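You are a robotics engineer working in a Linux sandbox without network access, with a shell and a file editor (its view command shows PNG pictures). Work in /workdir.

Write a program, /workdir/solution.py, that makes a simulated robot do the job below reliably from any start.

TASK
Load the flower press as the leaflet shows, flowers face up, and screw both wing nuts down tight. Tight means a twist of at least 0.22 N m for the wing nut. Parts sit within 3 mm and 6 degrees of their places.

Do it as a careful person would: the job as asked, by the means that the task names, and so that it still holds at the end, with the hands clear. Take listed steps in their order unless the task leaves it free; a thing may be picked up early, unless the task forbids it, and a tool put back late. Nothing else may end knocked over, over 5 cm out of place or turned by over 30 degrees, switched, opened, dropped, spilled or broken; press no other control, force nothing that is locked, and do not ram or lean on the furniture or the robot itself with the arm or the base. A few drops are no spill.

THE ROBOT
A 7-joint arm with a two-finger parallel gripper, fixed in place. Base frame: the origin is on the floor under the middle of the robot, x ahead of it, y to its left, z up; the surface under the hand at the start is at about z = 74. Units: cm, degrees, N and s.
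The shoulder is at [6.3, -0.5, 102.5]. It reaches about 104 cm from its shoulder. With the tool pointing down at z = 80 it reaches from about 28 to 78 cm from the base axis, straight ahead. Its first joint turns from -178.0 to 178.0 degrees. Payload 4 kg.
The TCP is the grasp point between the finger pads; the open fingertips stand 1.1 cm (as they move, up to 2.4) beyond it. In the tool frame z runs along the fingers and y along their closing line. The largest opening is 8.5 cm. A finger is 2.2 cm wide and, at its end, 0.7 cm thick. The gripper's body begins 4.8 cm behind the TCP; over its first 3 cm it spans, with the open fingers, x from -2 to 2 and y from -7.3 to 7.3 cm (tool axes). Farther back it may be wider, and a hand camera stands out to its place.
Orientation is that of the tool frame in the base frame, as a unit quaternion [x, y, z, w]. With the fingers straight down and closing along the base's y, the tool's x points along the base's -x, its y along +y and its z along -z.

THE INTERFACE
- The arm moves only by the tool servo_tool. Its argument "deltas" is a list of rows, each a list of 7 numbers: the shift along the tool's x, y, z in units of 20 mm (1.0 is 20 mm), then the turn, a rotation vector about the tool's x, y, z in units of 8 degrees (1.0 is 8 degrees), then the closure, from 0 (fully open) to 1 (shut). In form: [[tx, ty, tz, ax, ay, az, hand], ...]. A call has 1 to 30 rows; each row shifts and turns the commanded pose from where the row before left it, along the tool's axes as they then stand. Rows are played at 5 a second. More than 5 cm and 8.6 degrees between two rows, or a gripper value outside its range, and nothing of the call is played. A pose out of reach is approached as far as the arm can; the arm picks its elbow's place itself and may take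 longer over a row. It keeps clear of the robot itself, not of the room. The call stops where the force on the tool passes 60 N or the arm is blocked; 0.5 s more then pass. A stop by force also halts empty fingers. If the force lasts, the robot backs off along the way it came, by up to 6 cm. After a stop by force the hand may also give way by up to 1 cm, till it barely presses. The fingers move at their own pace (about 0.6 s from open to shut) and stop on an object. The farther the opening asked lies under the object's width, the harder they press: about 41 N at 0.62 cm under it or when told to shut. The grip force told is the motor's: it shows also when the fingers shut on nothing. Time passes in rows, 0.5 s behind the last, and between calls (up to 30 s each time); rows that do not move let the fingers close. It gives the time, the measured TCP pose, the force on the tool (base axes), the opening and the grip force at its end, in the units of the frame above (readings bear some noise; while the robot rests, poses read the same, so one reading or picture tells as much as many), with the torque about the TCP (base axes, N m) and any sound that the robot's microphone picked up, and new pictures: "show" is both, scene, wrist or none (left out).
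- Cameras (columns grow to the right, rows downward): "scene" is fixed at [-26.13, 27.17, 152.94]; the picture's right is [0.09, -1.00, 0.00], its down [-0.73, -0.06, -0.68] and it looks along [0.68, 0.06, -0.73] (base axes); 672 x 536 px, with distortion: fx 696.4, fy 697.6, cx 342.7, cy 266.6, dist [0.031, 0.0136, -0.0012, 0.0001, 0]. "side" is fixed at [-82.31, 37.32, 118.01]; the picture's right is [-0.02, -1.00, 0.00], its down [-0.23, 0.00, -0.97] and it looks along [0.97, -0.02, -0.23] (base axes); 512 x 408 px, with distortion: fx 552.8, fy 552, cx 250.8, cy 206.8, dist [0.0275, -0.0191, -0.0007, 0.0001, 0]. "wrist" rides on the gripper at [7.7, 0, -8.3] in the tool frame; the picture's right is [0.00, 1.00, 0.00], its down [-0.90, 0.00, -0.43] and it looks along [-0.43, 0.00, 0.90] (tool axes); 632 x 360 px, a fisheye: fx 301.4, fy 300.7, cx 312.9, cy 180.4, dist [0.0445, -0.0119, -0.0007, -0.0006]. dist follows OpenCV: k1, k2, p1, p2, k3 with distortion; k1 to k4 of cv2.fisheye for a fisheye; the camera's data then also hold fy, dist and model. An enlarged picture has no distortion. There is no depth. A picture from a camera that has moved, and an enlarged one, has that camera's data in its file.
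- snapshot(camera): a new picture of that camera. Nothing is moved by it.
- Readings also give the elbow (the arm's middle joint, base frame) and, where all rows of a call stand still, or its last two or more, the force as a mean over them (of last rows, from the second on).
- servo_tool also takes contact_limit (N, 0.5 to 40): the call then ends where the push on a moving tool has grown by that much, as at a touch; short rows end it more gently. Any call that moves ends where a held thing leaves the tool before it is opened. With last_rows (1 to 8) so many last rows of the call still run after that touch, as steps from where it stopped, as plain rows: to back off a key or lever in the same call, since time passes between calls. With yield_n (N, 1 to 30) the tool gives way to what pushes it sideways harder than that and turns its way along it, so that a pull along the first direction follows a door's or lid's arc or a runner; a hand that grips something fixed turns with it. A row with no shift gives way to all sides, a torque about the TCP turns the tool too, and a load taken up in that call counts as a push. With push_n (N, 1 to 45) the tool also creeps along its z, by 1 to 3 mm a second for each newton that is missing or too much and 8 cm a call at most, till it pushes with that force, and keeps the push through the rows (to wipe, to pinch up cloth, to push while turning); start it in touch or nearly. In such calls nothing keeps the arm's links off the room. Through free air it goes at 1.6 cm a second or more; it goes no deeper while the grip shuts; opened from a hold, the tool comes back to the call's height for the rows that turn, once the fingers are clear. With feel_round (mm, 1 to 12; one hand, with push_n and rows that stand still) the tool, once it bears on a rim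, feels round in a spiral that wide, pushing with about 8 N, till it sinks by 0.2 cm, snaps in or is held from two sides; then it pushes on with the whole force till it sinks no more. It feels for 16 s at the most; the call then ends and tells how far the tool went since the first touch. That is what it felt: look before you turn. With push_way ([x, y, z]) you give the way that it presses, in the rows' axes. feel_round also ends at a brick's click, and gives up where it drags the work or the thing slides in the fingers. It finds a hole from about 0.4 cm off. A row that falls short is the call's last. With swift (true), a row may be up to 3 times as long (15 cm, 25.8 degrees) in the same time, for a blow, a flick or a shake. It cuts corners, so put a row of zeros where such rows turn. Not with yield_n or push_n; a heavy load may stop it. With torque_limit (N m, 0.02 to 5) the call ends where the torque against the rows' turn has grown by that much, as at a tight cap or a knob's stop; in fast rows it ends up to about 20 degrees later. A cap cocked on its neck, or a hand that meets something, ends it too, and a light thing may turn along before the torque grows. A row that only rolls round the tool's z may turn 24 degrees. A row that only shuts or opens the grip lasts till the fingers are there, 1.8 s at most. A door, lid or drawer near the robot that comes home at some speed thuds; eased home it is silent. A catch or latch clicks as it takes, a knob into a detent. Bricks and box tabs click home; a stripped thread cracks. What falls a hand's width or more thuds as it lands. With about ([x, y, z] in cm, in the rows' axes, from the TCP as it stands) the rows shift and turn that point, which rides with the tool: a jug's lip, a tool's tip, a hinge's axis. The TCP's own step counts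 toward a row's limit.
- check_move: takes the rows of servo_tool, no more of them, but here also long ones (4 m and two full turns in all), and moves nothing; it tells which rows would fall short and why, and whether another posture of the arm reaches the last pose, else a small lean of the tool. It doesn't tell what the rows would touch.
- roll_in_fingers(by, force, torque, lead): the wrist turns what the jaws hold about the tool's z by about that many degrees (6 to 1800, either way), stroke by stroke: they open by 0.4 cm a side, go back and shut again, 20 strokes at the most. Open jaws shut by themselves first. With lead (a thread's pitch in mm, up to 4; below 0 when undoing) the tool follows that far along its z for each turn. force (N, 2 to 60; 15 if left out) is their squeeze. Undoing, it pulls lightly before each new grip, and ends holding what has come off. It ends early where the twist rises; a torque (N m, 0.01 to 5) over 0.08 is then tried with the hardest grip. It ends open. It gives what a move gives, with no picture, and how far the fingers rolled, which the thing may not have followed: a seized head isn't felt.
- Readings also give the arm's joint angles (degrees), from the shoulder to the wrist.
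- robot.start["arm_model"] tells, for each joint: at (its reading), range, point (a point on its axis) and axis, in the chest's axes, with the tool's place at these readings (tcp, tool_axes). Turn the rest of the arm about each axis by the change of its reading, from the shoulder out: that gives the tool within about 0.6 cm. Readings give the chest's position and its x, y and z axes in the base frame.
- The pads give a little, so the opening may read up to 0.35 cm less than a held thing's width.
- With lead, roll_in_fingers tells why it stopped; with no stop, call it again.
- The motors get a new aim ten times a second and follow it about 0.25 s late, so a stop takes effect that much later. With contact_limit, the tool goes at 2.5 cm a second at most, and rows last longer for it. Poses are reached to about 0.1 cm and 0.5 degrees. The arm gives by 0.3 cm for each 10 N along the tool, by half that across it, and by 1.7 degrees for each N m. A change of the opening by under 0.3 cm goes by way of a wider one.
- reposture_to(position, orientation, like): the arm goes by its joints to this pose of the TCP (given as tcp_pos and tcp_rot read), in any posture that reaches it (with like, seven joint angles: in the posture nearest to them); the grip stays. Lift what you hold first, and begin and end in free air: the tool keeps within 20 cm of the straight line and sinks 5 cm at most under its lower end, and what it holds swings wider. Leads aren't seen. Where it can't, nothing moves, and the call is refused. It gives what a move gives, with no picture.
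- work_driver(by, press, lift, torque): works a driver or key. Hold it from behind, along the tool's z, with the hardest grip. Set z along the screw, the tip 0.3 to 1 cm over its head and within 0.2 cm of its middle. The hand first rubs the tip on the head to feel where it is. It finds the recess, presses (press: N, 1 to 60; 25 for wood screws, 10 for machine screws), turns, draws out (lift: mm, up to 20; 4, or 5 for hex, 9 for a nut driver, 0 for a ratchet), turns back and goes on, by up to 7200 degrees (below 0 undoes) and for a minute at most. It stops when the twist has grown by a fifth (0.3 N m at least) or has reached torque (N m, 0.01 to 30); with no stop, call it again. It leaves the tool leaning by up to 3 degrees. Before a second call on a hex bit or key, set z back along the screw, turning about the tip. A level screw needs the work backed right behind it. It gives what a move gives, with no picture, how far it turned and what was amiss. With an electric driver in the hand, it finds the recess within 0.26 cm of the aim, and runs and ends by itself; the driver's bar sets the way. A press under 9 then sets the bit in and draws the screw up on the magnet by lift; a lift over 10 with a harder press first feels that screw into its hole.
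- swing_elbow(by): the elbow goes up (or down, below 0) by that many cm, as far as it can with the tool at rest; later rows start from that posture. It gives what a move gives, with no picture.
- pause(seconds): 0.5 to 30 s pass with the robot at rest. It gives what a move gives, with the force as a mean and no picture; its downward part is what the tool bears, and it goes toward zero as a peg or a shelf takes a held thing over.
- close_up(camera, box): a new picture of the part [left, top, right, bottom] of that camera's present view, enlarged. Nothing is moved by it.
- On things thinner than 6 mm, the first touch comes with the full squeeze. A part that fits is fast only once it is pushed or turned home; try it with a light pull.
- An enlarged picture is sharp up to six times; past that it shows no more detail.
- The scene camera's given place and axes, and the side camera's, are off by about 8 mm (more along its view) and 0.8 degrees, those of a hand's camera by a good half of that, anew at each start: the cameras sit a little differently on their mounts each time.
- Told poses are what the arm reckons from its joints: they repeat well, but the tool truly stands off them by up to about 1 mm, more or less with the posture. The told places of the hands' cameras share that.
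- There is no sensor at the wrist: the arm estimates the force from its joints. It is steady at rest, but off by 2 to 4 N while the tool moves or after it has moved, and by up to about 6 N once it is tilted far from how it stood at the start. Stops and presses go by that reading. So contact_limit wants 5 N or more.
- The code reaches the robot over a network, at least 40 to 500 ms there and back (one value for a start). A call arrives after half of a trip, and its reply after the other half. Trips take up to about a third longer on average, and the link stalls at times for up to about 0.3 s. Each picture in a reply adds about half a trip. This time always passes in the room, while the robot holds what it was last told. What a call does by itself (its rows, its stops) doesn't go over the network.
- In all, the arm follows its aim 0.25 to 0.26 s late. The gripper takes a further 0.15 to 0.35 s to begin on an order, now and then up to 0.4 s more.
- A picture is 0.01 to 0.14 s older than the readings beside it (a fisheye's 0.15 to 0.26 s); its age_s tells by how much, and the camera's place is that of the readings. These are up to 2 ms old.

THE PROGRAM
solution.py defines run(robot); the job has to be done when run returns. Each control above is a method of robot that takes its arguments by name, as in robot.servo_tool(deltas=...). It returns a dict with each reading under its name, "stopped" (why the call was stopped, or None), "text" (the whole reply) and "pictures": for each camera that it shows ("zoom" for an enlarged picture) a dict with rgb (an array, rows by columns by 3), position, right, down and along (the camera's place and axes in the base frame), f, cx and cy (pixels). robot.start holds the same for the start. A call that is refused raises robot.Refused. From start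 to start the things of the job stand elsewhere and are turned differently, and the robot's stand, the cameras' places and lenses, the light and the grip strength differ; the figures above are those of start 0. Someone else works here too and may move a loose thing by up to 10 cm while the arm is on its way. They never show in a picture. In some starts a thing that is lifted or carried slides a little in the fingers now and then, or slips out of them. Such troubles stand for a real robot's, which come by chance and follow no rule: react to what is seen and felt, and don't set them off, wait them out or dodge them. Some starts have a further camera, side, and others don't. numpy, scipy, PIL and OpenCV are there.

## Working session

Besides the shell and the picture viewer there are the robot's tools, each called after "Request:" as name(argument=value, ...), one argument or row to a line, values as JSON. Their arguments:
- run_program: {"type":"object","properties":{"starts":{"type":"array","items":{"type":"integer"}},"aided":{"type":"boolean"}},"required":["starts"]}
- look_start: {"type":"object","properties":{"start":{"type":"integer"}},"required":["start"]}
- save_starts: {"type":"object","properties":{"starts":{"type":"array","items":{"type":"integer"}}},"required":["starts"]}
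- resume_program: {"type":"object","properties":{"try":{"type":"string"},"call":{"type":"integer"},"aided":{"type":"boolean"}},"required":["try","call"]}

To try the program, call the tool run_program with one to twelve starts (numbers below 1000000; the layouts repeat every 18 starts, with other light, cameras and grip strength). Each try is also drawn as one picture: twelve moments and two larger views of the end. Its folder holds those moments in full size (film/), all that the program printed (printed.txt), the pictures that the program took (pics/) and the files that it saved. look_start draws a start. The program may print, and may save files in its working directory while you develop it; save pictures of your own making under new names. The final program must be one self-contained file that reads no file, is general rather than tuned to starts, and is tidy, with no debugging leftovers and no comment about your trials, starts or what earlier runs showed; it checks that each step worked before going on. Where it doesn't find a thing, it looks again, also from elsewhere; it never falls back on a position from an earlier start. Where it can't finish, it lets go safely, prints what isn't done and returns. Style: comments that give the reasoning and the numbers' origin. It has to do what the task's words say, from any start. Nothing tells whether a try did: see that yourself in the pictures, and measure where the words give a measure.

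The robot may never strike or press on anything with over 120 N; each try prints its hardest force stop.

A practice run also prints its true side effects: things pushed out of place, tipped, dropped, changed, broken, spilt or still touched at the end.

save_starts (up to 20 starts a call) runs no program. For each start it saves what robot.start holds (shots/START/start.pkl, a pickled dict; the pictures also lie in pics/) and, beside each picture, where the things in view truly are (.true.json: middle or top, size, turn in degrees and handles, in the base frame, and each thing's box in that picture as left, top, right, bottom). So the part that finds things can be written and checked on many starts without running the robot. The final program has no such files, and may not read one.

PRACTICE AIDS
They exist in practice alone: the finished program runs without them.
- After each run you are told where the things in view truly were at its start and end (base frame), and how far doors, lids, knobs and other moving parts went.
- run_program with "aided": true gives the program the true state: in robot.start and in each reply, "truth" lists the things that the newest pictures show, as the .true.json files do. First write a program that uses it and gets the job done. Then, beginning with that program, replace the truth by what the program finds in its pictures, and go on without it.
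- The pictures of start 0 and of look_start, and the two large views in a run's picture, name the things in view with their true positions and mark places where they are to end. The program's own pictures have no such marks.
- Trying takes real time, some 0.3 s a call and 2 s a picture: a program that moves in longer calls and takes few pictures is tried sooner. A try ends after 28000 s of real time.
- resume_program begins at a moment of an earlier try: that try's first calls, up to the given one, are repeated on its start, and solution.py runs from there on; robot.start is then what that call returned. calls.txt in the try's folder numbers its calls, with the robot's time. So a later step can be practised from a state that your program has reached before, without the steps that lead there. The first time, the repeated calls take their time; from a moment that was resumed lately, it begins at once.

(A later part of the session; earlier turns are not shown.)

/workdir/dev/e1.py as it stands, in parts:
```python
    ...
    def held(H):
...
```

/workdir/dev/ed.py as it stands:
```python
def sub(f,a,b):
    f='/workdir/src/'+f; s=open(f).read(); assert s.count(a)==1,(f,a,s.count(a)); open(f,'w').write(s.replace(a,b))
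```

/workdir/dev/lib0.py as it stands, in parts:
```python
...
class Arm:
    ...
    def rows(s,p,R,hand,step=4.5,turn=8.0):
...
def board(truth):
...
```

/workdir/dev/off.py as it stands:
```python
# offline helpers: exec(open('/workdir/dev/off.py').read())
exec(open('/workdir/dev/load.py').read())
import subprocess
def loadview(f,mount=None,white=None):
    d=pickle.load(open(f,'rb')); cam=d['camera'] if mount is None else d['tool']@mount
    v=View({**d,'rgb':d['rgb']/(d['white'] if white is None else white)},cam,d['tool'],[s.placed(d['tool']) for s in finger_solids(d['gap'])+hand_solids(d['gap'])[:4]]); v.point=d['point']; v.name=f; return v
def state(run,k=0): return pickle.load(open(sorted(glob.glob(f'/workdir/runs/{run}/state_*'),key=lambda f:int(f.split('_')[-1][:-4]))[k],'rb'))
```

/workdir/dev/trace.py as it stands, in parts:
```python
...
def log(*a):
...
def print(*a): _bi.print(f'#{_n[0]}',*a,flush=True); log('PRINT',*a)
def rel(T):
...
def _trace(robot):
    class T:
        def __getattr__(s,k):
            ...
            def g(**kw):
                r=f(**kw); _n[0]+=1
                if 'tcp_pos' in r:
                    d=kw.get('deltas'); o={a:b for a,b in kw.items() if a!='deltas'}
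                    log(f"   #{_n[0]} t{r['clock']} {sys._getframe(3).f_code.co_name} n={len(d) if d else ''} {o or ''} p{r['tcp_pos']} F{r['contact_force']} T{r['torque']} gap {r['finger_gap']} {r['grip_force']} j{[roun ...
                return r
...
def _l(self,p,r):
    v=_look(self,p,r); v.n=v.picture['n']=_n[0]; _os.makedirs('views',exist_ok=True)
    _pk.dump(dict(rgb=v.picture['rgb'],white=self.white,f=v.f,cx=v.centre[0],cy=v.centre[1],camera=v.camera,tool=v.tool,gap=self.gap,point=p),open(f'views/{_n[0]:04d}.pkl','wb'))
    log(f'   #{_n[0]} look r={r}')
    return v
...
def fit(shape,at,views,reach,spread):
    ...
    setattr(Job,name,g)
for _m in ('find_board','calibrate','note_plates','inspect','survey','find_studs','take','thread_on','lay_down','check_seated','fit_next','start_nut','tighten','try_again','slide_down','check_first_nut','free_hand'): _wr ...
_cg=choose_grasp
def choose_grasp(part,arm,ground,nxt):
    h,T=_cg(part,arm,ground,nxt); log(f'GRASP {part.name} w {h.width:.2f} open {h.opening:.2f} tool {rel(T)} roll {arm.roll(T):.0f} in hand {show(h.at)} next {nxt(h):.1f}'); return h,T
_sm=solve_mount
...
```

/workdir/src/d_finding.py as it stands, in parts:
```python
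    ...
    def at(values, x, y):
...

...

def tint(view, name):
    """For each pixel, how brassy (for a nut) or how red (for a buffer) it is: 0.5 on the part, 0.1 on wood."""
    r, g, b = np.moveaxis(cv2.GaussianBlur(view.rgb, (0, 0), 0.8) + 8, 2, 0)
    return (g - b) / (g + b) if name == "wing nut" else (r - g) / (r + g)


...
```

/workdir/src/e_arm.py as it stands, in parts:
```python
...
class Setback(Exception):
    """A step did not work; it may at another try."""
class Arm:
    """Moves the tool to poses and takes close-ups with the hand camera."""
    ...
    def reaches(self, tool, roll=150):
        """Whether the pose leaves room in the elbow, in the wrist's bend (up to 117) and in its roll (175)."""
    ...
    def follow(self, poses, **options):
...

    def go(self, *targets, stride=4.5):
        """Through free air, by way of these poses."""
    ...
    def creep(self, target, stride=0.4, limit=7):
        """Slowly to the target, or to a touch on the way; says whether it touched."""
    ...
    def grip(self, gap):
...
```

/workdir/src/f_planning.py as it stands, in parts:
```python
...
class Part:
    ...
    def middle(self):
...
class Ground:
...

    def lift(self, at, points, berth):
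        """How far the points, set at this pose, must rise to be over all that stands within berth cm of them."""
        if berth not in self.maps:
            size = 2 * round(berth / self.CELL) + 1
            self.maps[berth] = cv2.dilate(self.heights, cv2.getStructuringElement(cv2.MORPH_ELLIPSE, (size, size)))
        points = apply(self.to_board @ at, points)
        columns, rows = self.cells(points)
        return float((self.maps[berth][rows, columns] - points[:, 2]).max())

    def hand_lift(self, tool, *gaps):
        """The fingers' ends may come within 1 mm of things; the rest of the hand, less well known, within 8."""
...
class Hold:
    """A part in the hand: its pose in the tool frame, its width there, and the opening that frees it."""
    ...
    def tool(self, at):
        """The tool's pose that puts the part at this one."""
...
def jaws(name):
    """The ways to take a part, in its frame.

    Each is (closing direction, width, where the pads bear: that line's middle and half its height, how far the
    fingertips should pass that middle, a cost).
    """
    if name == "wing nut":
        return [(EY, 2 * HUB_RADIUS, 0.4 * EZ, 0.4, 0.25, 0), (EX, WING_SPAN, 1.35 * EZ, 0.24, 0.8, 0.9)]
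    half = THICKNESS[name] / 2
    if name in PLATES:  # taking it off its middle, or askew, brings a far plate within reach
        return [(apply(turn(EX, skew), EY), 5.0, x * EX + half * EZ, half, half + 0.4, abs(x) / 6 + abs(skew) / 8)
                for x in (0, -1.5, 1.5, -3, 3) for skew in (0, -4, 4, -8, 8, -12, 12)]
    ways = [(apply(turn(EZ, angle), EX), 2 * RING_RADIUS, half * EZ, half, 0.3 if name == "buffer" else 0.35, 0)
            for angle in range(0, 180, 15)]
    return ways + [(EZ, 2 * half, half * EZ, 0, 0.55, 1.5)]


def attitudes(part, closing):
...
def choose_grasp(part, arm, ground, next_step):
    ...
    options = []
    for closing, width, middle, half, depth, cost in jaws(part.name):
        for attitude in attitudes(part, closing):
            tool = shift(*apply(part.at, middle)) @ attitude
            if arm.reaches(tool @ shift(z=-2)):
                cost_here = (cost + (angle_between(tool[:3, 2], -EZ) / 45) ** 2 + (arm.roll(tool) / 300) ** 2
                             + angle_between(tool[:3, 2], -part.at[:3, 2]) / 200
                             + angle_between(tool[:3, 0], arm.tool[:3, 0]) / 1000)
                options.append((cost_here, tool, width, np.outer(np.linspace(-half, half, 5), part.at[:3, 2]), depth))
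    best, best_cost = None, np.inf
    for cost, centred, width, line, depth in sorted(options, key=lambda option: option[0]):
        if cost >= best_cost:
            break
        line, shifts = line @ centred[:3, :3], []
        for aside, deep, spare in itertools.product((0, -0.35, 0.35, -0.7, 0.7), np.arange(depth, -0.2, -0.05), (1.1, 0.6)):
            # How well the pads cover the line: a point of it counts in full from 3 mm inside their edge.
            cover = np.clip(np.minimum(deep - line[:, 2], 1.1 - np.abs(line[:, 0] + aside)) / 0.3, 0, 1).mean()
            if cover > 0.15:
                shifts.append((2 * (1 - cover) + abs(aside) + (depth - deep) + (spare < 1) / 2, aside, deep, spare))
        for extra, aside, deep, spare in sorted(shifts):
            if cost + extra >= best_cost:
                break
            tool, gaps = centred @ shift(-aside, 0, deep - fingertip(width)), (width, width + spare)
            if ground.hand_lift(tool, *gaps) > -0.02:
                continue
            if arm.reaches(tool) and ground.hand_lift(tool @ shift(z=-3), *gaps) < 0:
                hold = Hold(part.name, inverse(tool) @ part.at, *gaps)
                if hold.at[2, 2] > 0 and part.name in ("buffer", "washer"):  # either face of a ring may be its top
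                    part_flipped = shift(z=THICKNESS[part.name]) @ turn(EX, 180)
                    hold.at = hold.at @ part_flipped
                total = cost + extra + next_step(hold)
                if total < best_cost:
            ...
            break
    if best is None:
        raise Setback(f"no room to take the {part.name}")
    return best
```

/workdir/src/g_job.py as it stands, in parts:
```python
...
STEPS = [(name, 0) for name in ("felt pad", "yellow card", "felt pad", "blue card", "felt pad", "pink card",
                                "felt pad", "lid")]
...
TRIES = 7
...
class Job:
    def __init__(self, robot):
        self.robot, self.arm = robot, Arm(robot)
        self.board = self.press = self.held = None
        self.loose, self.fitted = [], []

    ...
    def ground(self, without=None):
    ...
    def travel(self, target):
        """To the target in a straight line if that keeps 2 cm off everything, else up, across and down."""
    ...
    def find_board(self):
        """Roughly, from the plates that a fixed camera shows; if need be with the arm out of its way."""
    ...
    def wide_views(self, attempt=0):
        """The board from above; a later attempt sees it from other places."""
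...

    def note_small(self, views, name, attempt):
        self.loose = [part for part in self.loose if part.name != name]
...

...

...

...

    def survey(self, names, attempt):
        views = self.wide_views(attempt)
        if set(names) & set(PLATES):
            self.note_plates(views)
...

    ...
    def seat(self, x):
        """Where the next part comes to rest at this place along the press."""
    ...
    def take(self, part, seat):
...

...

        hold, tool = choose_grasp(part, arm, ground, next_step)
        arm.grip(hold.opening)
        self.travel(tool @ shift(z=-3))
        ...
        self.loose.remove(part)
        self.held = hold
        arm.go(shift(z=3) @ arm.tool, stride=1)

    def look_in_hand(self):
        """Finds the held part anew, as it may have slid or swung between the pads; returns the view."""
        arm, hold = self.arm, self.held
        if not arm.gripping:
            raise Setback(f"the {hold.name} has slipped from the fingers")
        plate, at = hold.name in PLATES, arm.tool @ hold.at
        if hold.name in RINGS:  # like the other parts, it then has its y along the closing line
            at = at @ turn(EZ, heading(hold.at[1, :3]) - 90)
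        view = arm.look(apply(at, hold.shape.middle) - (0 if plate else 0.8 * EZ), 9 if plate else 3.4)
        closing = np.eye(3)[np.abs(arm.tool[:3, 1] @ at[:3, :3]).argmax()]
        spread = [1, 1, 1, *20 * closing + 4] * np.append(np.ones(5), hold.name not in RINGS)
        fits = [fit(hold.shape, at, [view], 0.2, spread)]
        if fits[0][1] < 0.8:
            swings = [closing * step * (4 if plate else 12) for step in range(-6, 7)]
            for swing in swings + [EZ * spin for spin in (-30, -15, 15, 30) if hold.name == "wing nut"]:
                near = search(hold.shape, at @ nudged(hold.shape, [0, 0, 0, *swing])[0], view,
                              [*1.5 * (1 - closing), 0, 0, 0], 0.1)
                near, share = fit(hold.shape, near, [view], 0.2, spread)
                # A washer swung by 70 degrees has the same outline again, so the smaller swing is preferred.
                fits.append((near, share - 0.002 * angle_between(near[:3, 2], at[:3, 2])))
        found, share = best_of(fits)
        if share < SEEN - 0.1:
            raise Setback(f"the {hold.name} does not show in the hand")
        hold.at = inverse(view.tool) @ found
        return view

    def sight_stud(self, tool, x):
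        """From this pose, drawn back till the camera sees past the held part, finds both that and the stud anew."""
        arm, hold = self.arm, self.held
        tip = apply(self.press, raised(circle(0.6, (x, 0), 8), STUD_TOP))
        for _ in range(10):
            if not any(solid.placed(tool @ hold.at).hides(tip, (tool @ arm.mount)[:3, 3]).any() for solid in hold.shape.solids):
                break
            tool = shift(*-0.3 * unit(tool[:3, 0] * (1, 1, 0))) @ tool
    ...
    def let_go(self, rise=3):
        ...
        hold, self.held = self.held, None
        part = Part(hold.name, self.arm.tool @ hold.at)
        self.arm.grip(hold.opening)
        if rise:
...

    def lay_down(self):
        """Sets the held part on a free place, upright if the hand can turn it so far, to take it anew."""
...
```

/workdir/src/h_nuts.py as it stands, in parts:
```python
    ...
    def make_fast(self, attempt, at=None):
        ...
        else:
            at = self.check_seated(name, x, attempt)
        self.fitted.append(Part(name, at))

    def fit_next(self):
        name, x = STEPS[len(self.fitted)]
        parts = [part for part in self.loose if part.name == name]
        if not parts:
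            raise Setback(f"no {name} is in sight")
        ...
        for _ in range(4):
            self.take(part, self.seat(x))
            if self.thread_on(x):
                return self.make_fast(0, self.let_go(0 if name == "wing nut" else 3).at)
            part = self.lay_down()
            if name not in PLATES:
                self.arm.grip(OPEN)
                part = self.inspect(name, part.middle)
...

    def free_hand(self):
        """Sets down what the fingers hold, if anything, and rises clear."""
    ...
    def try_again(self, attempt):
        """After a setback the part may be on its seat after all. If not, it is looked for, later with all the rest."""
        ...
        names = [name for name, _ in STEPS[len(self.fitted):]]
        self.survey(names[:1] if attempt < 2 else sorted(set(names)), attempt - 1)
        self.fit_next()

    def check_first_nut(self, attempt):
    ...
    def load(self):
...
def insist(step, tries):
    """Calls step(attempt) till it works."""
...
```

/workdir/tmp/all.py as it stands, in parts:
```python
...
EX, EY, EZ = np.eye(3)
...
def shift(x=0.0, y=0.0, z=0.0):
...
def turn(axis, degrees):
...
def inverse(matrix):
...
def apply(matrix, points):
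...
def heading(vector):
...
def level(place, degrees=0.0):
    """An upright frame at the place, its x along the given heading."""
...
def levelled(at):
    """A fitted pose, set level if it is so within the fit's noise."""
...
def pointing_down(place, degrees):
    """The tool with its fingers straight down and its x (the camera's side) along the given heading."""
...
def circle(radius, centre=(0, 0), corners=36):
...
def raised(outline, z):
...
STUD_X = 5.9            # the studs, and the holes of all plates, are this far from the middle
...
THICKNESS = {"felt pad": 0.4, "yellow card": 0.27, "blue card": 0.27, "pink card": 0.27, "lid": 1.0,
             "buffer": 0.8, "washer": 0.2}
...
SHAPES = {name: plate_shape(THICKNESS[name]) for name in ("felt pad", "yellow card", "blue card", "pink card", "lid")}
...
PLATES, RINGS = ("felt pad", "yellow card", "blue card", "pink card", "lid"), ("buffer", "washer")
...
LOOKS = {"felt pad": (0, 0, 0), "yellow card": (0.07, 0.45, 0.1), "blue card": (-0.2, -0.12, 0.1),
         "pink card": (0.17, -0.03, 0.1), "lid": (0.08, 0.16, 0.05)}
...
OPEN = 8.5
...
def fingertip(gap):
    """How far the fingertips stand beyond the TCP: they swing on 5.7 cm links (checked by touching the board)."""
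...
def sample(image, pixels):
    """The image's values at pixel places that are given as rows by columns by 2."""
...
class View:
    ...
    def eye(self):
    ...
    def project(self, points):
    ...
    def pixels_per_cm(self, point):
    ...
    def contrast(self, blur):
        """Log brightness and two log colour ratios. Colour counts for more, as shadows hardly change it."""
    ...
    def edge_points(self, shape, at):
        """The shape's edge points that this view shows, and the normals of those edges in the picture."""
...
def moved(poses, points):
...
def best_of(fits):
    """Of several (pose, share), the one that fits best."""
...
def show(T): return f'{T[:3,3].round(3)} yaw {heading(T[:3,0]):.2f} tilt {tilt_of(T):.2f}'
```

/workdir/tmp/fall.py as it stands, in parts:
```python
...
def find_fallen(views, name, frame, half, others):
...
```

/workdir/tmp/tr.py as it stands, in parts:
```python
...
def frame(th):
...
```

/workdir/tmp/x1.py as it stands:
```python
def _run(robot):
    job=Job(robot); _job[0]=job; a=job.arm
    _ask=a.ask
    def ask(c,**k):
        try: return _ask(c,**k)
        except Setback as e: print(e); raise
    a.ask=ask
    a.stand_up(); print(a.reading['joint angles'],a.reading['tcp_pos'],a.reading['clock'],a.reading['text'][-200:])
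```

```bash
cd /workdir; python3 - <<'E'
exec(open('/workdir/dev/ed.py').read())
sub('d_finding.py','''def tint(view, name):''','''def find_fallen(views, name, frame, others):
    """Likely poses, the best first, of the upper face of such a plate that lies at any slant, but not at the others'.

    It is sought most closely round the frame's origin: poses are drawn by lot, and the best are bettered by
    ever smaller steps. A pose is good where the plate's colour just inside its outline gives way to another.
    """
    border = np.array([(x, y, 0, np.sign(y)) for x in np.arange(-6, 6.1, 1.5) for y in (-2.5, 2.5)]
                      + [(x, y, np.sign(x), 0) for x in (-7.5, 7.5) for y in (-1.4, 0, 1.4)])
    colour, lots = 2.5 * np.array(LOOKS[name][:2], np.float32), np.random.default_rng(0)

    def poses_of(values):
        poses = np.tile(np.eye(4), (len(values), 1, 1))
        poses[:, :3, :3] = Rotation.from_euler("xyz", values[:, 3:], degrees=True).as_matrix()
        poses[:, :3, 3] = values[:, :3]
        return frame @ poses

    def merit(values, margin):
        poses, merits = poses_of(values), []
        points = moved(poses, raised(np.vstack([border[:, :2] + way * margin * border[:, 2:] for way in (-1, 1)]), 0))
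        for view in views:
            image = view.contrast(round(max(1, 0.4 * margin * view.pixels_per_cm(frame[:3, 3]))))
            inner, outer = np.split(sample(image, view.project(points)), 2, axis=1)
            bleached = np.clip(inner[..., 1:] @ colour / (colour @ colour + 1e-6), 0.5, 1.3)[..., None] * colour
            own = np.exp(-np.square((inner[..., 1:] - bleached) / 0.35).sum(axis=2))
            merits.append((own * np.tanh(np.linalg.norm(inner - outer, axis=2) / 0.3)).mean(axis=1))
        taken = sum(np.linalg.norm(poses[:, :3, 3] - other, axis=1) < 1.5 for other in others)
        return np.sort(merits, axis=0)[-4:].mean(axis=0) * (taken == 0)  # any place shows in four views or more

    values = lots.uniform(-1, 1, (60000, 6)) ** [3, 3, 4, 3, 3, 1] * [30, 30, 6, 85, 35, 90]
    values[:, 2] += np.abs(np.sin(np.radians(values[:, 3:5]))) @ [2.5, 7.5] + 0.3  # no corner is under the board
    seeds = []
    for value in values[np.argsort(-np.concatenate([merit(some, 0.9) for some in np.split(values, 6)]))[:3000]]:
        if len(seeds) < 24 and all(np.abs((value - seed) / [3, 3, 3, 40, 15, 20]).max() > 1 for seed in seeds):
            seeds.append(value)
    for margin in np.geomspace(0.9, 0.15, 16):
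        steps = lots.normal(size=(len(seeds), 100, 6)) * np.linspace(0, margin, 100)[:, None] * [1, 1, 1, 22, 8, 8]
        tried = np.array(seeds)[:, None] + steps
        merits = merit(tried.reshape(-1, 6), margin).reshape(len(seeds), -1)
        seeds = tried[np.arange(len(seeds)), merits.argmax(axis=1)]
    merits = merits.max(axis=1)
    return poses_of(seeds[[index for index in np.argsort(-merits) if merits[index] > 0.85 * merits.max()]])


def tint(view, name):''')

sub('f_planning.py','''    def lift(self, at, points, berth):
        """How far the points, set at this pose, must rise to be over all that stands within berth cm of them."""
''','''    def lifts(self, at, points, berth):
        """How far each point, set at this pose, must rise to be over all that stands within berth cm of it."""
''')
sub('f_planning.py','''        return float((self.maps[berth][rows, columns] - points[:, 2]).max())
''','''        return self.maps[berth][rows, columns] - points[:, 2]

    def lift(self, at, points, berth):
        return float(self.lifts(at, points, berth).max())
''')
sub('f_planning.py','''for x in (0, -1.5, 1.5, -3, 3) for skew in (0, -4, 4, -8, 8, -12, 12)]''','''for x in (0, -1.5, 1.5, -3, 3, -4.5, 4.5) for skew in (0, -4, 4, -8, 8, -12, 12)]''')
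sub('f_planning.py','''                options.append((cost_here, tool, width, np.outer(np.linspace(-half, half, 5), part.at[:3, 2]), depth))
''','''                # Taken askew, a plate has one edge nearer to the fingertips than the other; that edge counts.
                askew = np.sign(closing[2] * part.at[:3, 1] @ tool[:3, 2] * closing[2]) * width / 2 * part.at[:3, 1]
                line = np.outer(np.linspace(-half, half, 5), part.at[:3, 2]) + askew * (part.name in PLATES)
                options.append((cost_here, tool, width, line, depth))
''')
E
sed -n '/^def choose_grasp/,$p' src/f_planning.py | head -32
```

```text
def choose_grasp(part, arm, ground, next_step):
    """The best Hold on the part that the arm reaches and that keeps the hand clear.

    next_step(hold) tells what it costs to go on from that hold; it is never below 0.
    """
    options = []
    for closing, width, middle, half, depth, cost in jaws(part.name):
        for attitude in attitudes(part, closing):
            tool = shift(*apply(part.at, middle)) @ attitude
            if arm.reaches(tool @ shift(z=-2)):
                cost_here = (cost + (angle_between(tool[:3, 2], -EZ) / 45) ** 2 + (arm.roll(tool) / 300) ** 2
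                             + angle_between(tool[:3, 2], -part.at[:3, 2]) / 200
                             + angle_between(tool[:3, 0], arm.tool[:3, 0]) / 1000)
                # Taken askew, a plate has one edge nearer to the fingertips than the other; that edge counts.
                askew = np.sign(closing[2] * part.at[:3, 1] @ tool[:3, 2] * closing[2]) * width / 2 * part.at[:3, 1]
                line = np.outer(np.linspace(-half, half, 5), part.at[:3, 2]) + askew * (part.name in PLATES)
                options.append((cost_here, tool, width, line, depth))
    best, best_cost = None, np.inf
    for cost, centred, width, line, depth in sorted(options, key=lambda option: option[0]):
        if cost >= best_cost:
            break
        line, shifts = line @ centred[:3, :3], []
        for aside, deep, spare in itertools.product((0, -0.35, 0.35, -0.7, 0.7), np.arange(depth, -0.2, -0.05), (1.1, 0.6)):
            # How well the pads cover the line: a point of it counts in full from 3 mm inside their edge.
            cover = np.clip(np.minimum(deep - line[:, 2], 1.1 - np.abs(line[:, 0] + aside)) / 0.3, 0, 1).mean()
            if cover > 0.15:
                shifts.append((2 * (1 - cover) + abs(aside) + (depth - deep) + (spare < 1) / 2, aside, deep, spare))
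        for extra, aside, deep, spare in sorted(shifts):
            if cost + extra >= best_cost:
                break
            tool, gaps = centred @ shift(-aside, 0, deep - fingertip(width)), (width, width + spare)
            if ground.hand_lift(tool, *gaps) > -0.02:
```

```bash
cd /workdir; python3 - <<'E'
exec(open('/workdir/dev/ed.py').read())
sub('f_planning.py','''                # Taken askew, a plate has one edge nearer to the fingertips than the other; that edge counts.
                askew = np.sign(closing[2] * part.at[:3, 1] @ tool[:3, 2] * closing[2]) * width / 2 * part.at[:3, 1]
                line = np.outer(np.linspace(-half, half, 5), part.at[:3, 2]) + askew * (part.name in PLATES)
                options.append((cost_here, tool, width, line, depth))
''','''                options.append((cost_here, tool, width, np.outer(np.linspace(-half, half, 5), part.at[:3, 2]), depth))
''')
sub('f_planning.py','''    if name in PLATES:  # taking it off its middle, or askew, brings a far plate within reach
        return [(apply(turn(EX, skew), EY), 5.0, x * EX + half * EZ, half, half + 0.4, abs(x) / 6 + abs(skew) / 8)
                for x in (0, -1.5, 1.5, -3, 3, -4.5, 4.5) for skew in (0, -4, 4, -8, 8, -12, 12)]
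''','''    if name in PLATES:
        # Taking it off its middle, or askew, brings a far plate within reach. Askew, its lower edge is the one
        # that the fingertips have to pass.
        return [(apply(turn(EX, skew), EY), 5.0,
                 apply(shift(x, 0, half) @ turn(EX, skew), -2.5 * abs(np.sin(np.radians(skew))) * EZ),
                 half, half + 0.4, abs(x) / 6 + abs(skew) / 8)
                for x in (0, -1.5, 1.5, -3, 3, -4.5, 4.5) for skew in (0, -4, 4, -8, 8, -12, 12)]
''')
sub('f_planning.py','''                hold = Hold(part.name, inverse(tool) @ part.at, *gaps)
''','''                # The fingertips are rounded and would ride up on a thin part, so there they bear on what it lies on.
                tool = tool @ shift(z=float(np.clip(0.3 - deep, 0, 0.15)))
                hold = Hold(part.name, inverse(tool) @ part.at, *gaps)
''')
sub('f_planning.py','''    """The best Hold on the part that the arm reaches and that keeps the hand clear.
''','''    """The best Hold on the part that the arm reaches and that keeps the hand clear, with the tool's pose; or None.
''')
sub('f_planning.py','''    if best is None:
        raise Setback(f"no room to take the {part.name}")
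    return best''','''    return best''')

sub('g_job.py','''        self.board = self.press = self.held = None
''','''        self.board = self.press = self.held = self.in_work = None
''')
sub('g_job.py','''    def note_small(self''','''    def note_fallen(self, views, name, place):
        """Finds a plate that has slipped or been shifted near this place; it may lean on something."""
        shape, others = SHAPES[name], [part.middle for part in self.loose if part.name == name]
        faces = find_fallen(views, name, level((*place[:2], self.board[2, 3]), heading(self.board[:3, 0])), others)
        views = sorted(views, key=lambda view: -len(view.edge_points(shape, faces[0])[0]))[:4]
        at, share = best_of(fit(shape, face @ shift(z=-THICKNESS[name]), views, 0.3, [1, 1, 1, 10, 5, 5]) for face in faces)
        if share < 0.5 or any(np.linalg.norm(apply(at, shape.middle) - other) < 1 for other in others):
            raise Setback(f"the {name} is not in sight")
        at = at if at[2, 2] > 0 else at @ shift(z=THICKNESS[name]) @ turn(EX, 180)
        self.loose.append(Part(name, levelled(at if at[:3, 0] @ self.board[:3, 0] > 0 else at @ turn(EZ, 180))))
        return self.loose[-1]

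    def note_small(self''')
sub('g_job.py','''    def survey(self, names, attempt):
        views = self.wide_views(attempt)
        if set(names)''','''    def survey(self, views, names, attempt):
        if set(names)''')
sub('g_job.py','''        hold, tool = choose_grasp(part, arm, ground, next_step)
        arm.grip''','''        grasp = choose_grasp(part, arm, ground, next_step)
        if grasp is None:
            self.drag_clear(part, ground)
            raise Setback(f"there was no room to take the {part.name}")
        hold, tool = grasp
        arm.grip''')
sub('g_job.py','''        self.held = hold
        arm.go(shift(z=3) @ arm.tool, stride=1)
''','''        self.held = hold
        self.lift_off()

    def lift_off(self):
        """Lifts the part just taken. A plate that hangs on a stud is levelled first, or it would jam and lift the press."""
        arm, hold = self.arm, self.held
        at, ways = arm.tool @ hold.at, []
        for x, stud in itertools.product((-STUD_X, STUD_X), repeat=2):
            hole = apply(at, (x, 0, 0))
            if hold.name in PLATES and np.linalg.norm((hole - self.seat(stud)[:3, 3])[:2]) < 0.5:
                top = apply(at, hold.shape.corners)[:, 2].max()
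                ways = [hold.tool(level((*hole[:2], top), heading(at[:3, 0])) @ shift(-x))]
        arm.go(*ways, shift(z=3) @ (ways or [arm.tool])[0], stride=1)
        if not arm.gripping:
            raise Setback(f"the {hold.name} has slipped from the fingers")

    def drag_clear(self, part, ground):
        """Slides a part that leaves no room for the fingers toward freer ground, with the shut fingers on its top."""
        arm, options = self.arm, []
        skin = np.vstack([solid.skin(0.4) for solid in part.shape.solids])
        for way in raised(circle(1, corners=16), 0) @ self.board[:3, :3].T:
            path = [ground.lift(shift(*step * way) @ part.at, skin, 0) for step in np.arange(0, 3.6, 0.5)]
            crowded = ground.lifts(shift(*3.5 * way) @ part.at, skin, 1.3) + apply(part.at, skin)[:, 2] - self.board[2, 3]
            options.append((np.abs(crowded).clip(0, 2).mean() + 3 * max(0, max(path) - path[0] - 0.05), 3.5 * way))
        way = min(options, key=lambda option: option[0])[1]
        top = apply(part.at, skin)
        top = top[np.linalg.norm((top - part.middle)[:, :2], axis=1) < 1, 2].max()
        tools = [pointing_down((*part.middle[:2], top + fingertip(0)), heading(part.at[:3, 0]) + aside) for aside in range(0, 360, 45)]
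        tools = [tool for tool in tools if arm.reaches(tool) and arm.reaches(shift(*way) @ tool) and ground.hand_lift(tool, 0) < 0.1]
        if tools:
            arm.grip(0)
            self.travel(shift(z=1) @ tools[0])
            arm.creep(shift(z=-0.3) @ tools[0], stride=0.2, limit=5)
            arm.follow(arm.path(arm.tool, shift(*way) @ arm.tool, 0.4), push_n=6)
            part.at = shift(*way) @ part.at
''')
sub('h_nuts.py','''    def fit_next(self):
        name, x = STEPS[len(self.fitted)]
        parts = [part for part in self.loose if part.name == name]
''','''    def fit_next(self, *parts):
        name, x = STEPS[len(self.fitted)]
        parts = parts or [part for part in self.loose if part.name == name]
''')
sub('h_nuts.py','''            self.take(part, self.seat(x))
''','''            self.in_work = part
            self.take(part, self.seat(x))
''')
sub('h_nuts.py','''        self.fitted.append(Part(name, at))
''','''        self.fitted.append(Part(name, at))
        self.in_work = None
''')
sub('h_nuts.py','''            self.lay_down()
        self.held = None
''','''            self.in_work = self.lay_down()
        elif self.held:
            self.in_work = Part(self.held.name, arm.tool @ self.held.at)
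        self.held = None
''')
sub('h_nuts.py','''        self.survey(names[:1] if attempt < 2 else sorted(set(names)), attempt - 1)
        self.fit_next()
''','''        views, found = self.wide_views(attempt - 1), []
        self.loose = [part for part in self.loose if part is not self.in_work]
        if attempt % 3 == 0 or self.in_work is None:
            self.survey(views, sorted(set(names)), attempt - 1)
        elif names[0] not in PLATES:
            self.survey(views, names[:1], attempt - 1)
        if names[0] in PLATES and sum(part.name == names[0] for part in self.loose) < names.count(names[0]):
            with contextlib.suppress(Setback):
                found = [self.note_fallen(views, names[0], self.in_work.middle if self.in_work else self.press[:3, 3])]
        self.fit_next(*found)
''')
sub('g_job.py','''        part = Part(hold.name, self.arm.tool @ hold.at)
''','''        part = self.in_work = Part(hold.name, self.arm.tool @ hold.at)
''')
sub('h_nuts.py','''            self.in_work = self.lay_down()
''','''            self.lay_down()
''')
s=open('/workdir/dev/trace.py').read()
s=s.replace("""    h,T=_cg(part,arm,ground,nxt); log(""","""    r=_cg(part,arm,ground,nxt)
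    if r is None: log('GRASP none',rel(part.at)); return r
    h,T=r; log(""").replace("'free_hand')","'free_hand','note_fallen','drag_clear')")
s=s.replace("""                if 'tcp_pos' in r:""","""                if 'truth' in r: _truth[0]=r['truth']
                if 'tcp_pos' in r:""").replace("_n=[0];","_truth=[None]; _n=[0];")
s=s.replace("gap=self.gap,point=p)","gap=self.gap,point=p,truth=_truth[0])")
open('/workdir/dev/trace.py','w').write(s)
E
cat > dev/inject.py <<'E'
# dev only: lets go of the part at a random moment of its carry, to practise the recovery
_rng=np.random.default_rng(); _inj=dict(arm=False,count={})
def _t_on(self,x,_f=Job.thread_on):
    k=len(self.fitted); c=_inj['count'].get(k,0)
    if self.held.name in DROP and _rng.random()<(1 if c==0 else .3 if c==1 else 0): _inj['arm']=True
    _inj['count'][k]=c+1
    return _f(self,x)
Job.thread_on=_t_on
def _play(self,rows,_f=Arm.play,**o):
    if _inj['arm'] and len(rows)>4:
        _inj['arm']=False; n=len(rows)-3; k=int(_rng.integers(int(n*.35),n+1)); c=float(np.clip(1-self.asked_gap/OPEN,0,1)); c2=max(0,1-(self.gap+.7)/OPEN)
        R=[[*map(float,r),c] for r in rows[:k]]+[[*map(float,r),c2] for r in (list(rows[k:k+3]))]+[[0]*6+[c2]]*2
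        for i in range(0,len(R),30): self.reading=self.ask('servo_tool',deltas=R[i:i+30])
        _f(self,[np.zeros(6)]*3); log('DROPPED',_job[0].held.name,k,n,rel(self.tool@_job[0].held.at)); return True
    return _f(self,rows,**o)
Arm.play=_play
def _nf(self,views,name,place,_f=Job.note_fallen):
    seen={}
    for v in views:
        for t in (_pk.load(open(f'views/{v.picture["n"]:04d}.pkl','rb'))['truth'] or []):
            if t['name'].split()[0]==name.split()[0] or (name=='lid' and 'lid' in t['name']): seen[tuple(t['centre'])]=t
    for t in seen.values():
        p=apply(inverse(self.board),t['centre'])
        if t['tilt'] or abs(t['yaw']+45)>1 or (abs(abs(p[0])-22.5)>.5 and np.hypot(*p[:2])>.3): log('TRUE',name,p.round(1),'yaw',t['yaw']+45,'tilt',t['tilt'])
    part=_f(self,views,name,place); log('FOUND',name,apply(inverse(self.board),part.middle).round(1),rel(part.at)[-24:],[v.picture['n'] for v in views][::6]); return part
Job.note_fallen=_nf
def _run(robot):
    job=Job(robot); job.find_board(); insist(job.prepare,3)
    try:
        while len(job.fitted)<UPTO: insist(lambda attempt: job.try_again(attempt) if attempt else job.fit_next(), TRIES)
    except Setback as e: print('STOPPED',e,len(job.fitted))
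    with contextlib.suppress(Setback): job.free_hand()
E
(echo "DROP=PLATES; UPTO=8"; cat dev/inject.py) > tmp/x1.py; dev/exp.sh tmp/x1.py
cat > tmp/a.py <<'E'
exec(open('/workdir/dev/off.py').read())
for run,k0,name in (('015_start24',110,'felt pad'),('015_start20',155,'blue card'),('015_start24',208,'felt pad')):
    fs=[f for f in sorted(glob.glob(f'runs/{run}/views/*.pkl')) if int(f[-8:-4])>=k0 and abs(pickle.load(open(f,'rb'))['tool'][2,3]-98.2)<1.5][:7]
    vs=[loadview(f) for f in fs]; s=state(run,4); B=s['board']; t=time.time()
    J=Job.__new__(Job); J.board=B; J.loose=[Part(*p) for p in state(run)['loose'] if p[0]=='felt pad']
    p=J.note_fallen(vs,name,apply(B,(3,-2,0))); print(run,round(time.time()-t,1),show(inverse(B)@p.at))
E
python3 tmp/a.py
```

```text
015_start24 3.1 [-0.481  4.314  1.331] yaw -2.88 tilt 23.12
015_start20 3.1 [ 6.47  -5.237  0.479] yaw 0.74 tilt 11.36
015_start24 3.2 [-0.507  4.891  0.745] yaw -0.12 tilt 16.12
```

Request:
run_program(
  starts=[26,19,27,23],
  aided=true,
)

```text
start 26: the program ran to its end; ended at 1048 s after 432 calls; force stops 0; side effects: none; picture: runs/018_start26/film.png
truly, at the start (base frame, cm): felt pad middle [17.8, 39.0, 76.2], turned -45.0 degrees; yellow flower card middle [55.3, 12.9, 76.1], turned -45.0 degrees; felt pad middle [23.5, 44.7, 76.2], turned -45.0 degrees; blue flower card middle [49.6, 7.2, 76.1], turned -45.0 degrees; felt pad middle [29.1, 50.3, 76.2], turned -45.0 degrees; pink flower card middle [61.0, 18.5, 76.1], turned -45.0 degrees; felt pad middle [34.8, 56.0, 76.2], turned -45.0 degrees; press lid middle [66.6, 24.2, 76.5], turned -45.0 degrees; rubber buffer middle [36.0, 25.7, 75.6], turned 16.0 degrees; washer middle [37.6, 31.0, 76.2],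 turned 135.0 degrees; rubber buffer middle [48.4, 45.0, 75.6], turned 128.0 degrees; washer middle [41.6, 27.0, 76.2], turned 135.0 degrees; wing nut middle [49.3, 22.6, 76.1], turned 77.0 degrees; wing nut middle [54.0, 26.5, 76.1], turned 11.0 degrees; press base middle [46.3, 35.7, 78.5], turned -45.0 degrees; press board middle [49.9, 39.2, 75.1], turned -45.0 degrees
truly, at the end (base frame, cm): felt pad middle [17.8, 39.0, 76.2], turned -45.0 degrees; yellow flower card middle [42.6, 33.9, 77.1], turned -36.0 degrees; felt pad middle [23.5, 44.7, 76.2], turned -45.0 degrees; blue flower card middle [46.3, 35.7, 78.5], turned -45.0 degrees; felt pad middle [46.3, 35.8, 76.8], turned -46.0 degrees; pink flower card middle [60.9, 16.4, 76.1], turned -44.0 degrees; felt pad middle [47.6, 40.3, 77.2], turned -47.0 degrees; press lid middle [46.3, 35.6, 77.8], turned -46.0 degrees; rubber buffer middle [36.0, 25.7, 75.6], turned 16.0 degrees; washer middle [37.6, 31.0, 76.2], turned 135.0 degrees; rubber buffer middle [48.4, 45.0, 75.6], turned 128.0 degrees; washer middle [40.4, 26.1, 75.3], turned 148.0 degrees; wing nut middle [47.0, 19.4, 75.8], turned 107.0 degrees; wing nut middle [54.0, 26.6, 76.1], turned 8.0 degrees; press base middle [46.3, 35.7, 78.5], turned -46.0 degrees; press board middle [49.8, 39.2, 75.1], turned -45.0 degrees
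#55 Trying again: the arm stopped short (None).
#104 Trying again: the yellow card has slipped from the fingers.
#117 Trying again: the felt pad has slipped from the fingers.
#141 Trying again: there was no room to take the felt pad.
#155 Trying again: the arm stopped short (None).
#186 Trying again: the fingers did not close on the blue card.
#215 Trying again: the blue card has slipped from the fingers.
#299 Trying again: the blue card does not lie on its seat.
#323 Trying again: there was no room to take the blue card.
#344 Trying again: there was no room to take the blue card.
#431 STOPPED the blue card does not lie on its seat 3
#432 end cpu 238

start 19: the program ran to its end; ended at 785 s after 300 calls; force stops 0; side effects: none; picture: runs/018_start19/film.png
truly, at the start (base frame, cm): felt pad middle [24.9, 39.0, 76.2], turned -45.0 degrees; yellow flower card middle [62.4, 12.9, 76.1], turned -45.0 degrees; felt pad middle [30.5, 44.7, 76.2], turned -45.0 degrees; blue flower card middle [56.7, 7.2, 76.1], turned -45.0 degrees; felt pad middle [36.2, 50.3, 76.2], turned -45.0 degrees; pink flower card middle [68.0, 18.5, 76.1], turned -45.0 degrees; felt pad middle [41.9, 56.0, 76.2], turned -45.0 degrees; press lid middle [73.7, 24.2, 76.5], turned -45.0 degrees; rubber buffer middle [50.7, 45.7, 75.6], turned 125.0 degrees; washer middle [44.7, 31.0, 76.2], turned 135.0 degrees; rubber buffer middle [60.5, 39.0, 75.6], turned -86.0 degrees; washer middle [48.6, 27.0, 76.2], turned 135.0 degrees; wing nut middle [36.2, 30.8, 76.1], turned -176.0 degrees; wing nut middle [73.4, 10.3, 76.1], turned -140.0 degrees
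truly, at the end (base frame, cm): felt pad middle [24.9, 39.0, 76.2], turned -45.0 degrees; yellow flower card middle [57.3, 26.8, 76.5], turned -41.0 degrees; felt pad middle [30.5, 44.7, 76.2], turned -45.0 degrees; blue flower card middle [56.7, 7.2, 76.1], turned -45.0 degrees; felt pad middle [53.4, 35.8, 76.8], turned -44.0 degrees; pink flower card middle [68.3, 18.2, 76.1], turned -57.0 degrees; felt pad middle [41.9, 56.0, 76.2], turned -45.0 degrees; press lid middle [73.7, 24.2, 76.5], turned -45.0 degrees; rubber buffer middle [50.7, 45.8, 75.6], turned 125.0 degrees; washer middle [44.7, 31.0, 76.2], turned 135.0 degrees; rubber buffer middle [60.5, 39.0, 75.6], turned -86.0 degrees; washer middle [48.7, 27.0, 76.2], turned 135.0 degrees; wing nut middle [36.2, 30.8, 76.1], turned -176.0 degrees; wing nut middle [73.4, 10.3, 76.1], turned -140.0 degrees; press base middle [53.4, 35.8, 78.5], turned -45.0 degrees; press board middle [56.9, 39.2, 75.1], turned -45.0 degrees
#56 Trying again: the arm stopped short (None).
#104 Trying again: the arm stopped short (None).
#128 Trying again: there was no room to take the yellow card.
#153 Trying again: there was no room to take the yellow card.
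#201 Trying again: the yellow card is no longer where it was.
#225 Trying again: there was no room to take the yellow card.
#250 Trying again: there was no room to take the yellow card.
#299 STOPPED the yellow card is no longer where it was 1
#300 end cpu 231

start 27: the program ran to its end; ended at 706 s after 270 calls; force stops 0; side effects: none; picture: runs/018_start27/film.png
truly, at the start (base frame, cm): felt pad middle [17.8, 53.2, 76.2], turned -45.0 degrees; yellow flower card middle [55.3, 27.0, 76.1], turned -45.0 degrees; felt pad middle [23.5, 58.8, 76.2], turned -45.0 degrees; blue flower card middle [49.6, 21.4, 76.1], turned -45.0 degrees; felt pad middle [29.1, 64.5, 76.2], turned -45.0 degrees; pink flower card middle [61.0, 32.7, 76.1], turned -45.0 degrees; felt pad middle [34.8, 70.1, 76.2], turned -45.0 degrees; press lid middle [66.6, 38.3, 76.5], turned -45.0 degrees; rubber buffer middle [58.7, 49.6, 75.6], turned 128.0 degrees; washer middle [37.6, 45.1, 76.2], turned 135.0 degrees; rubber buffer middle [26.7, 45.0, 75.6], turned -173.0 degrees; washer middle [41.6, 41.2, 76.2], turned 135.0 degrees; wing nut middle [45.0, 61.7, 76.1], turned -26.0 degrees; wing nut middle [41.2, 35.5, 76.1], turned 169.0 degrees
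truly, at the end (base frame, cm): felt pad middle [17.8, 53.2, 76.2], turned -45.0 degrees; yellow flower card middle [49.3, 41.4, 76.4], turned -40.0 degrees; felt pad middle [23.5, 58.8, 76.2], turned -45.0 degrees; blue flower card middle [49.6, 21.4, 76.1], turned -45.0 degrees; felt pad middle [46.4, 49.8, 76.8], turned -44.0 degrees; pink flower card middle [60.4, 31.6, 76.1], turned -64.0 degrees; felt pad middle [34.8, 70.1, 76.2], turned -45.0 degrees; press lid middle [66.6, 38.3, 76.5], turned -45.0 degrees; rubber buffer middle [58.7, 49.6, 75.6], turned 128.0 degrees; washer middle [37.6, 45.1, 76.2], turned 135.0 degrees; rubber buffer middle [26.7, 45.0, 75.6], turned -173.0 degrees; washer middle [41.6, 41.2, 76.2], turned 135.0 degrees; wing nut middle [45.0, 61.7, 76.1], turned -26.0 degrees; wing nut middle [41.2, 35.5, 76.1], turned 169.0 degrees; press base middle [46.4, 49.8, 78.5], turned -44.0 degrees; press board middle [49.9, 53.4, 75.1], turned -45.0 degrees
#58 Trying again: the felt pad has slipped from the fingers.
#75 Trying again: the arm stopped short (None).
#99 Trying again: there was no room to take the yellow card.
#124 Trying again: there was no room to take the yellow card.
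#172 Trying again: the yellow card is no longer where it was.
#196 Trying again: there was no room to take the yellow card.
#221 Trying again: there was no room to take the yellow card.
#269 STOPPED the yellow card is no longer where it was 1
#270 end cpu 227

start 23: the program ran to its end; ended at 1193 s after 587 calls; force stops 0; side effects: none; picture: runs/018_start23/film.png
truly, at the start (base frame, cm): felt pad middle [28.4, 35.5, 76.2], turned -45.0 degrees; yellow flower card middle [65.9, 9.3, 76.1], turned -45.0 degrees; felt pad middle [34.1, 41.2, 76.2], turned -45.0 degrees; blue flower card middle [60.2, 3.7, 76.1], turned -45.0 degrees; felt pad middle [39.7, 46.8, 76.2], turned -45.0 degrees; pink flower card middle [71.6, 15.0, 76.1], turned -45.0 degrees; felt pad middle [45.4, 52.5, 76.2], turned -45.0 degrees; press lid middle [77.2, 20.6, 76.5], turned -45.0 degrees; rubber buffer middle [49.1, 39.3, 75.6], turned -25.0 degrees; washer middle [48.2, 27.4, 76.2], turned 135.0 degrees; rubber buffer middle [52.8, 19.2, 75.6], turned 145.0 degrees; washer middle [52.2, 23.5, 76.2], turned 135.0 degrees; wing nut middle [37.7, 24.8, 76.1], turned -141.0 degrees; wing nut middle [38.7, 18.0, 74.9], turned -85.0 degrees; press base middle [56.9, 32.2, 78.5], turned -45.0 degrees; press board middle [60.5, 35.7, 75.1], turned -45.0 degrees
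truly, at the end (base frame, cm): felt pad middle [44.4, 33.1, 76.0], turned -49.0 degrees; yellow flower card middle [56.9, 32.2, 77.1], turned -46.0 degrees; felt pad middle [57.0, 32.1, 77.5], turned -46.0 degrees; blue flower card middle [57.0, 32.1, 77.8], turned -46.0 degrees; felt pad middle [51.5, 30.2, 76.8], turned -55.0 degrees; pink flower card middle [71.4, 14.7, 76.1], turned -48.0 degrees; felt pad middle [57.0, 32.3, 76.8], turned -46.0 degrees; press lid middle [77.2, 20.6, 76.5], turned -45.0 degrees; rubber buffer middle [49.1, 39.3, 75.6], turned -25.0 degrees; washer middle [48.2, 27.4, 76.2], turned 135.0 degrees; rubber buffer middle [52.8, 19.2, 75.6], turned 145.0 degrees; washer middle [52.2, 23.4, 76.2], turned 136.0 degrees; wing nut middle [37.7, 24.8, 76.1], turned -141.0 degrees; wing nut middle [38.7, 18.0, 74.9], turned -85.0 degrees; press base middle [56.9, 32.2, 78.5], turned -46.0 degrees; press board middle [60.5, 35.7, 75.1], turned -45.0 degrees
#60 Trying again: the felt pad has slipped from the fingers.
#113 Trying again: the arm stopped short (None).
#166 Trying again: the felt pad has slipped from the fingers.
#199 Trying again: the felt pad has slipped from the fingers.
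#213 Trying again: the arm stopped short (None).
#242 Trying again: the blue card has slipped from the fingers.
#268 Trying again: the fingers did not close on the blue card.
#312 Trying again: there was no room to take the blue card.
#361 Trying again: the felt pad has slipped from the fingers.
#393 Trying again: the arm stopped short (None).
#417 Trying again: the fingers met something on the way to the felt pad.
#477 Trying again: the fingers met something on the way to the felt pad.
#501 Trying again: the fingers met something on the way to the felt pad.
#525 Trying again: the fingers met something on the way to the felt pad.
#586 STOPPED the fingers met something on the way to the felt pad 4
#587 end cpu 246
```

```bash
cd /workdir; cat > dev/rec.sh <<'E'
#!/bin/bash
grep -E '^(DROPPED|TRUE|FOUND|GRASP|PRINT|>> (drag|lay_down|survey))|^!! (note_fallen)' /workdir/runs/$1/trace.txt | sed -e 's/  */ /g; s/\[ /[/g; s/PRINT Trying again/--/; s/ w 5.00 open/ o/; s/ cpu.*//' | sed -E 's/([0-9]\.[0-9])[0-9]+/\1/g' | cut -c1-150
E
chmod +x dev/rec.sh; dev/rec.sh 018_start19 | head -30; echo; dev/rec.sh 018_start26 | head -50
```

```text
GRASP felt pad o 6.1 tool [-22.5 -1.7 2.4] yaw 179.9 tilt 180.0 roll -76 in hand [0. 0. 1.6] yaw 180.0 tilt 180.0 next 0.0
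DROPPED felt pad 3 11 [-12.6 -0.9 8.6] yaw -0.1 tilt 0.4
--: the arm stopped short (None).
TRUE felt pad [-17.2 -1.4 1. ] yaw -1.0 tilt 6
FOUND felt pad [-17.1 -1.2 1. ] 76 ] yaw -1.1 tilt 5.5 [64, 76]
GRASP felt pad o 6.1 tool [-16.9 -1.2 2.4] yaw 178.8 tilt 174.4 roll -81 in hand [0. -0. 1.6] yaw 180.0 tilt 180.0 next 0.0
GRASP yellow card o 6.1 tool [22.5 -9.8 2.5 ] yaw -179.9 tilt 180.0 roll -122 in hand [0. 0. 1.6] yaw 180.0 tilt 180.0 next 0.0
DROPPED yellow card 6 12 [6.2 -2.7 8.7] yaw 0.4 tilt 0.1
--: the arm stopped short (None).
TRUE yellow card [9. -4.5 1.2] yaw -1.0 tilt 24
FOUND yellow card [9.1 -4.4 1.2] 75] yaw -0.7 tilt 24.1 [112, 124]
GRASP none [9.0 -4.3 1.0] yaw -0.7 tilt 24.1
>> drag_clear
--: there was no room to take the yellow card.
TRUE yellow card [8.8 -4.1 1.2] yaw 0.0 tilt 25
FOUND yellow card [8.9 -4. 1.2] 18] yaw -0.3 tilt 24.8 [137, 149]
GRASP none [8.8 -3.9 1.1] yaw -0.3 tilt 24.8
>> drag_clear
--: there was no room to take the yellow card.
>> survey 2
GRASP yellow card o 6.1 tool [10.4 -3.5 2.4] yaw -178.6 tilt 177.9 roll -110 in hand [1.5 -0. 1.6] yaw -180.0 tilt 180.0 next 0.0
--: the yellow card is no longer where it was.
TRUE yellow card [8.9 -3.8 1.2] yaw 2.0 tilt 26
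FOUND yellow card [9. -3.7 1.3] 168] yaw 1.6 tilt 26.6 [209, 221]
GRASP none [8.9 -3.6 1.1] yaw 1.6 tilt 26.6
>> drag_clear
--: there was no room to take the yellow card.
TRUE yellow card [9. -3.6 1.3] yaw 4.0 tilt 28
FOUND yellow card [9.1 -3.5 1.3] 19 ] yaw 3.7 tilt 27.8 [234, 246]
GRASP none [9.0 -3.4 1.1 ] yaw 3.7 tilt 27.8

GRASP felt pad o 6.1 tool [-22.4 -1.8 2.4] yaw 179.9 tilt 180.0 roll -70 in hand [0. -0. 1.6] yaw 180.0 tilt 180.0 next 0.0
DROPPED felt pad 3 11 [-12.5 -1.0 8.5] yaw 0.5 tilt 0.1
--: the arm stopped short (None).
TRUE felt pad [-17.9 -1.4 1.1] yaw 0.0 tilt 0
FOUND felt pad [-17.9 -1.4 1. ] 791] yaw -0.0 tilt 0.0 [63, 75]
GRASP felt pad o 6.1 tool [-17.8 -1.3 2.4] yaw 179.9 tilt 180.0 roll -74 in hand [-0. 0. 1.6] yaw 180.0 tilt 180.0 next 0.0
GRASP yellow card o 6.1 tool [22.4 -9.7 2.5] yaw 180.0 tilt 180.0 roll -120 in hand [0. 0. 1.6] yaw -180.0 tilt 180.0 next 0.0
DROPPED yellow card 11 12 [0.0 0. 8.6] yaw -0.1 tilt 0.2
--: the yellow card has slipped from the fingers.
GRASP felt pad o 6.1 tool [-22.4 6.2 2.4] yaw 179.9 tilt 180.0 roll -72 in hand [-0. 0. 1.6] yaw 180.0 tilt 180.0 next 0.0
DROPPED felt pad 8 11 [0.0 0.0 8.6] yaw 0.0 tilt 0.0
--: the felt pad has slipped from the fingers.
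TRUE felt pad [-2.3 3.8 1.5] yaw -2.0 tilt 155
FOUND felt pad [22.5 -1.8 0.9] .696] yaw 0.0 tilt 0.0 [125, 137]
GRASP none [22.5 -1.8 0.6] yaw 0.0 tilt 0.0
>> drag_clear
--: there was no room to take the felt pad.
GRASP blue card o 6.1 tool [22.4 -17.8 2.5] yaw -179.9 tilt 180.0 roll -126 in hand [0. 0. 1.6] yaw 180.0 tilt 180.0 next 0.0
DROPPED blue card 8 13 [3.2 -2.8 8.7] yaw 1.0 tilt 0.1
--: the arm stopped short (None).
TRUE blue card [7.4 -5.8 1.5] yaw 2.0 tilt 10
FOUND blue card [7.4 -5.8 1.5] .319] yaw 2.0 tilt 9.7 [163, 175]
GRASP blue card o 6.1 tool [9.2 -5.7 3.2] yaw -177.9 tilt 179.5 roll -107 in hand [1.8 0. 1.9] yaw 180.0 tilt 170.2 next 0.0
--: the fingers did not close on the blue card.
TRUE blue card [6.6 -6.2 1.5] yaw 6.0 tilt 10
FOUND blue card [6.6 -6.2 1.4] .294] yaw 5.5 tilt 9.6 [194, 206]
GRASP blue card o 6.1 tool [9.5 -5.7 3.3 ] yaw -175.2 tilt 174.1 roll -109 in hand [2.9 -0. 2.0] yaw -180.0 tilt 172.2 next 0.0
DROPPED blue card 7 7 [0.4 -0.4 9.0] yaw 0.3 tilt 0.8
--: the blue card has slipped from the fingers.
>> survey 2
GRASP blue card o 6.1 tool [22.5 6.2 3.2] yaw 180.0 tilt 180.0 roll -113 in hand [0. 0. 1.6] yaw -180.0 tilt 180.0 next 0.0
--: the blue card does not lie on its seat.
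TRUE blue card [8.8 -5. 1.1] yaw 14.0 tilt 20
FOUND blue card [8.8 -5. 1. ] 12] yaw 13.7 tilt 20.4 [307, 319]
GRASP none [8.8 -5.0 0.9] yaw 13.7 tilt 20.4
>> drag_clear
--: there was no room to take the blue card.
TRUE blue card [9.1 -8.4 0.9] yaw 3.0 tilt 5
FOUND blue card [9.1 -8.4 0.8] .658] yaw 2.8 tilt 4.8 [332, 344]
GRASP none [9.1 -8.4 0.6] yaw 2.8 tilt 4.8
>> drag_clear
--: there was no room to take the blue card.
>> survey 5
GRASP blue card o 6.1 tool [9.2 -8.3 2.3] yaw 2.9 tilt 175.4 roll 71 in hand [0. 0. 1.6] yaw -0.0 tilt 180.0 next 0.0
PRINT STOPPED the blue card does not lie on its seat 3
PRINT end
```

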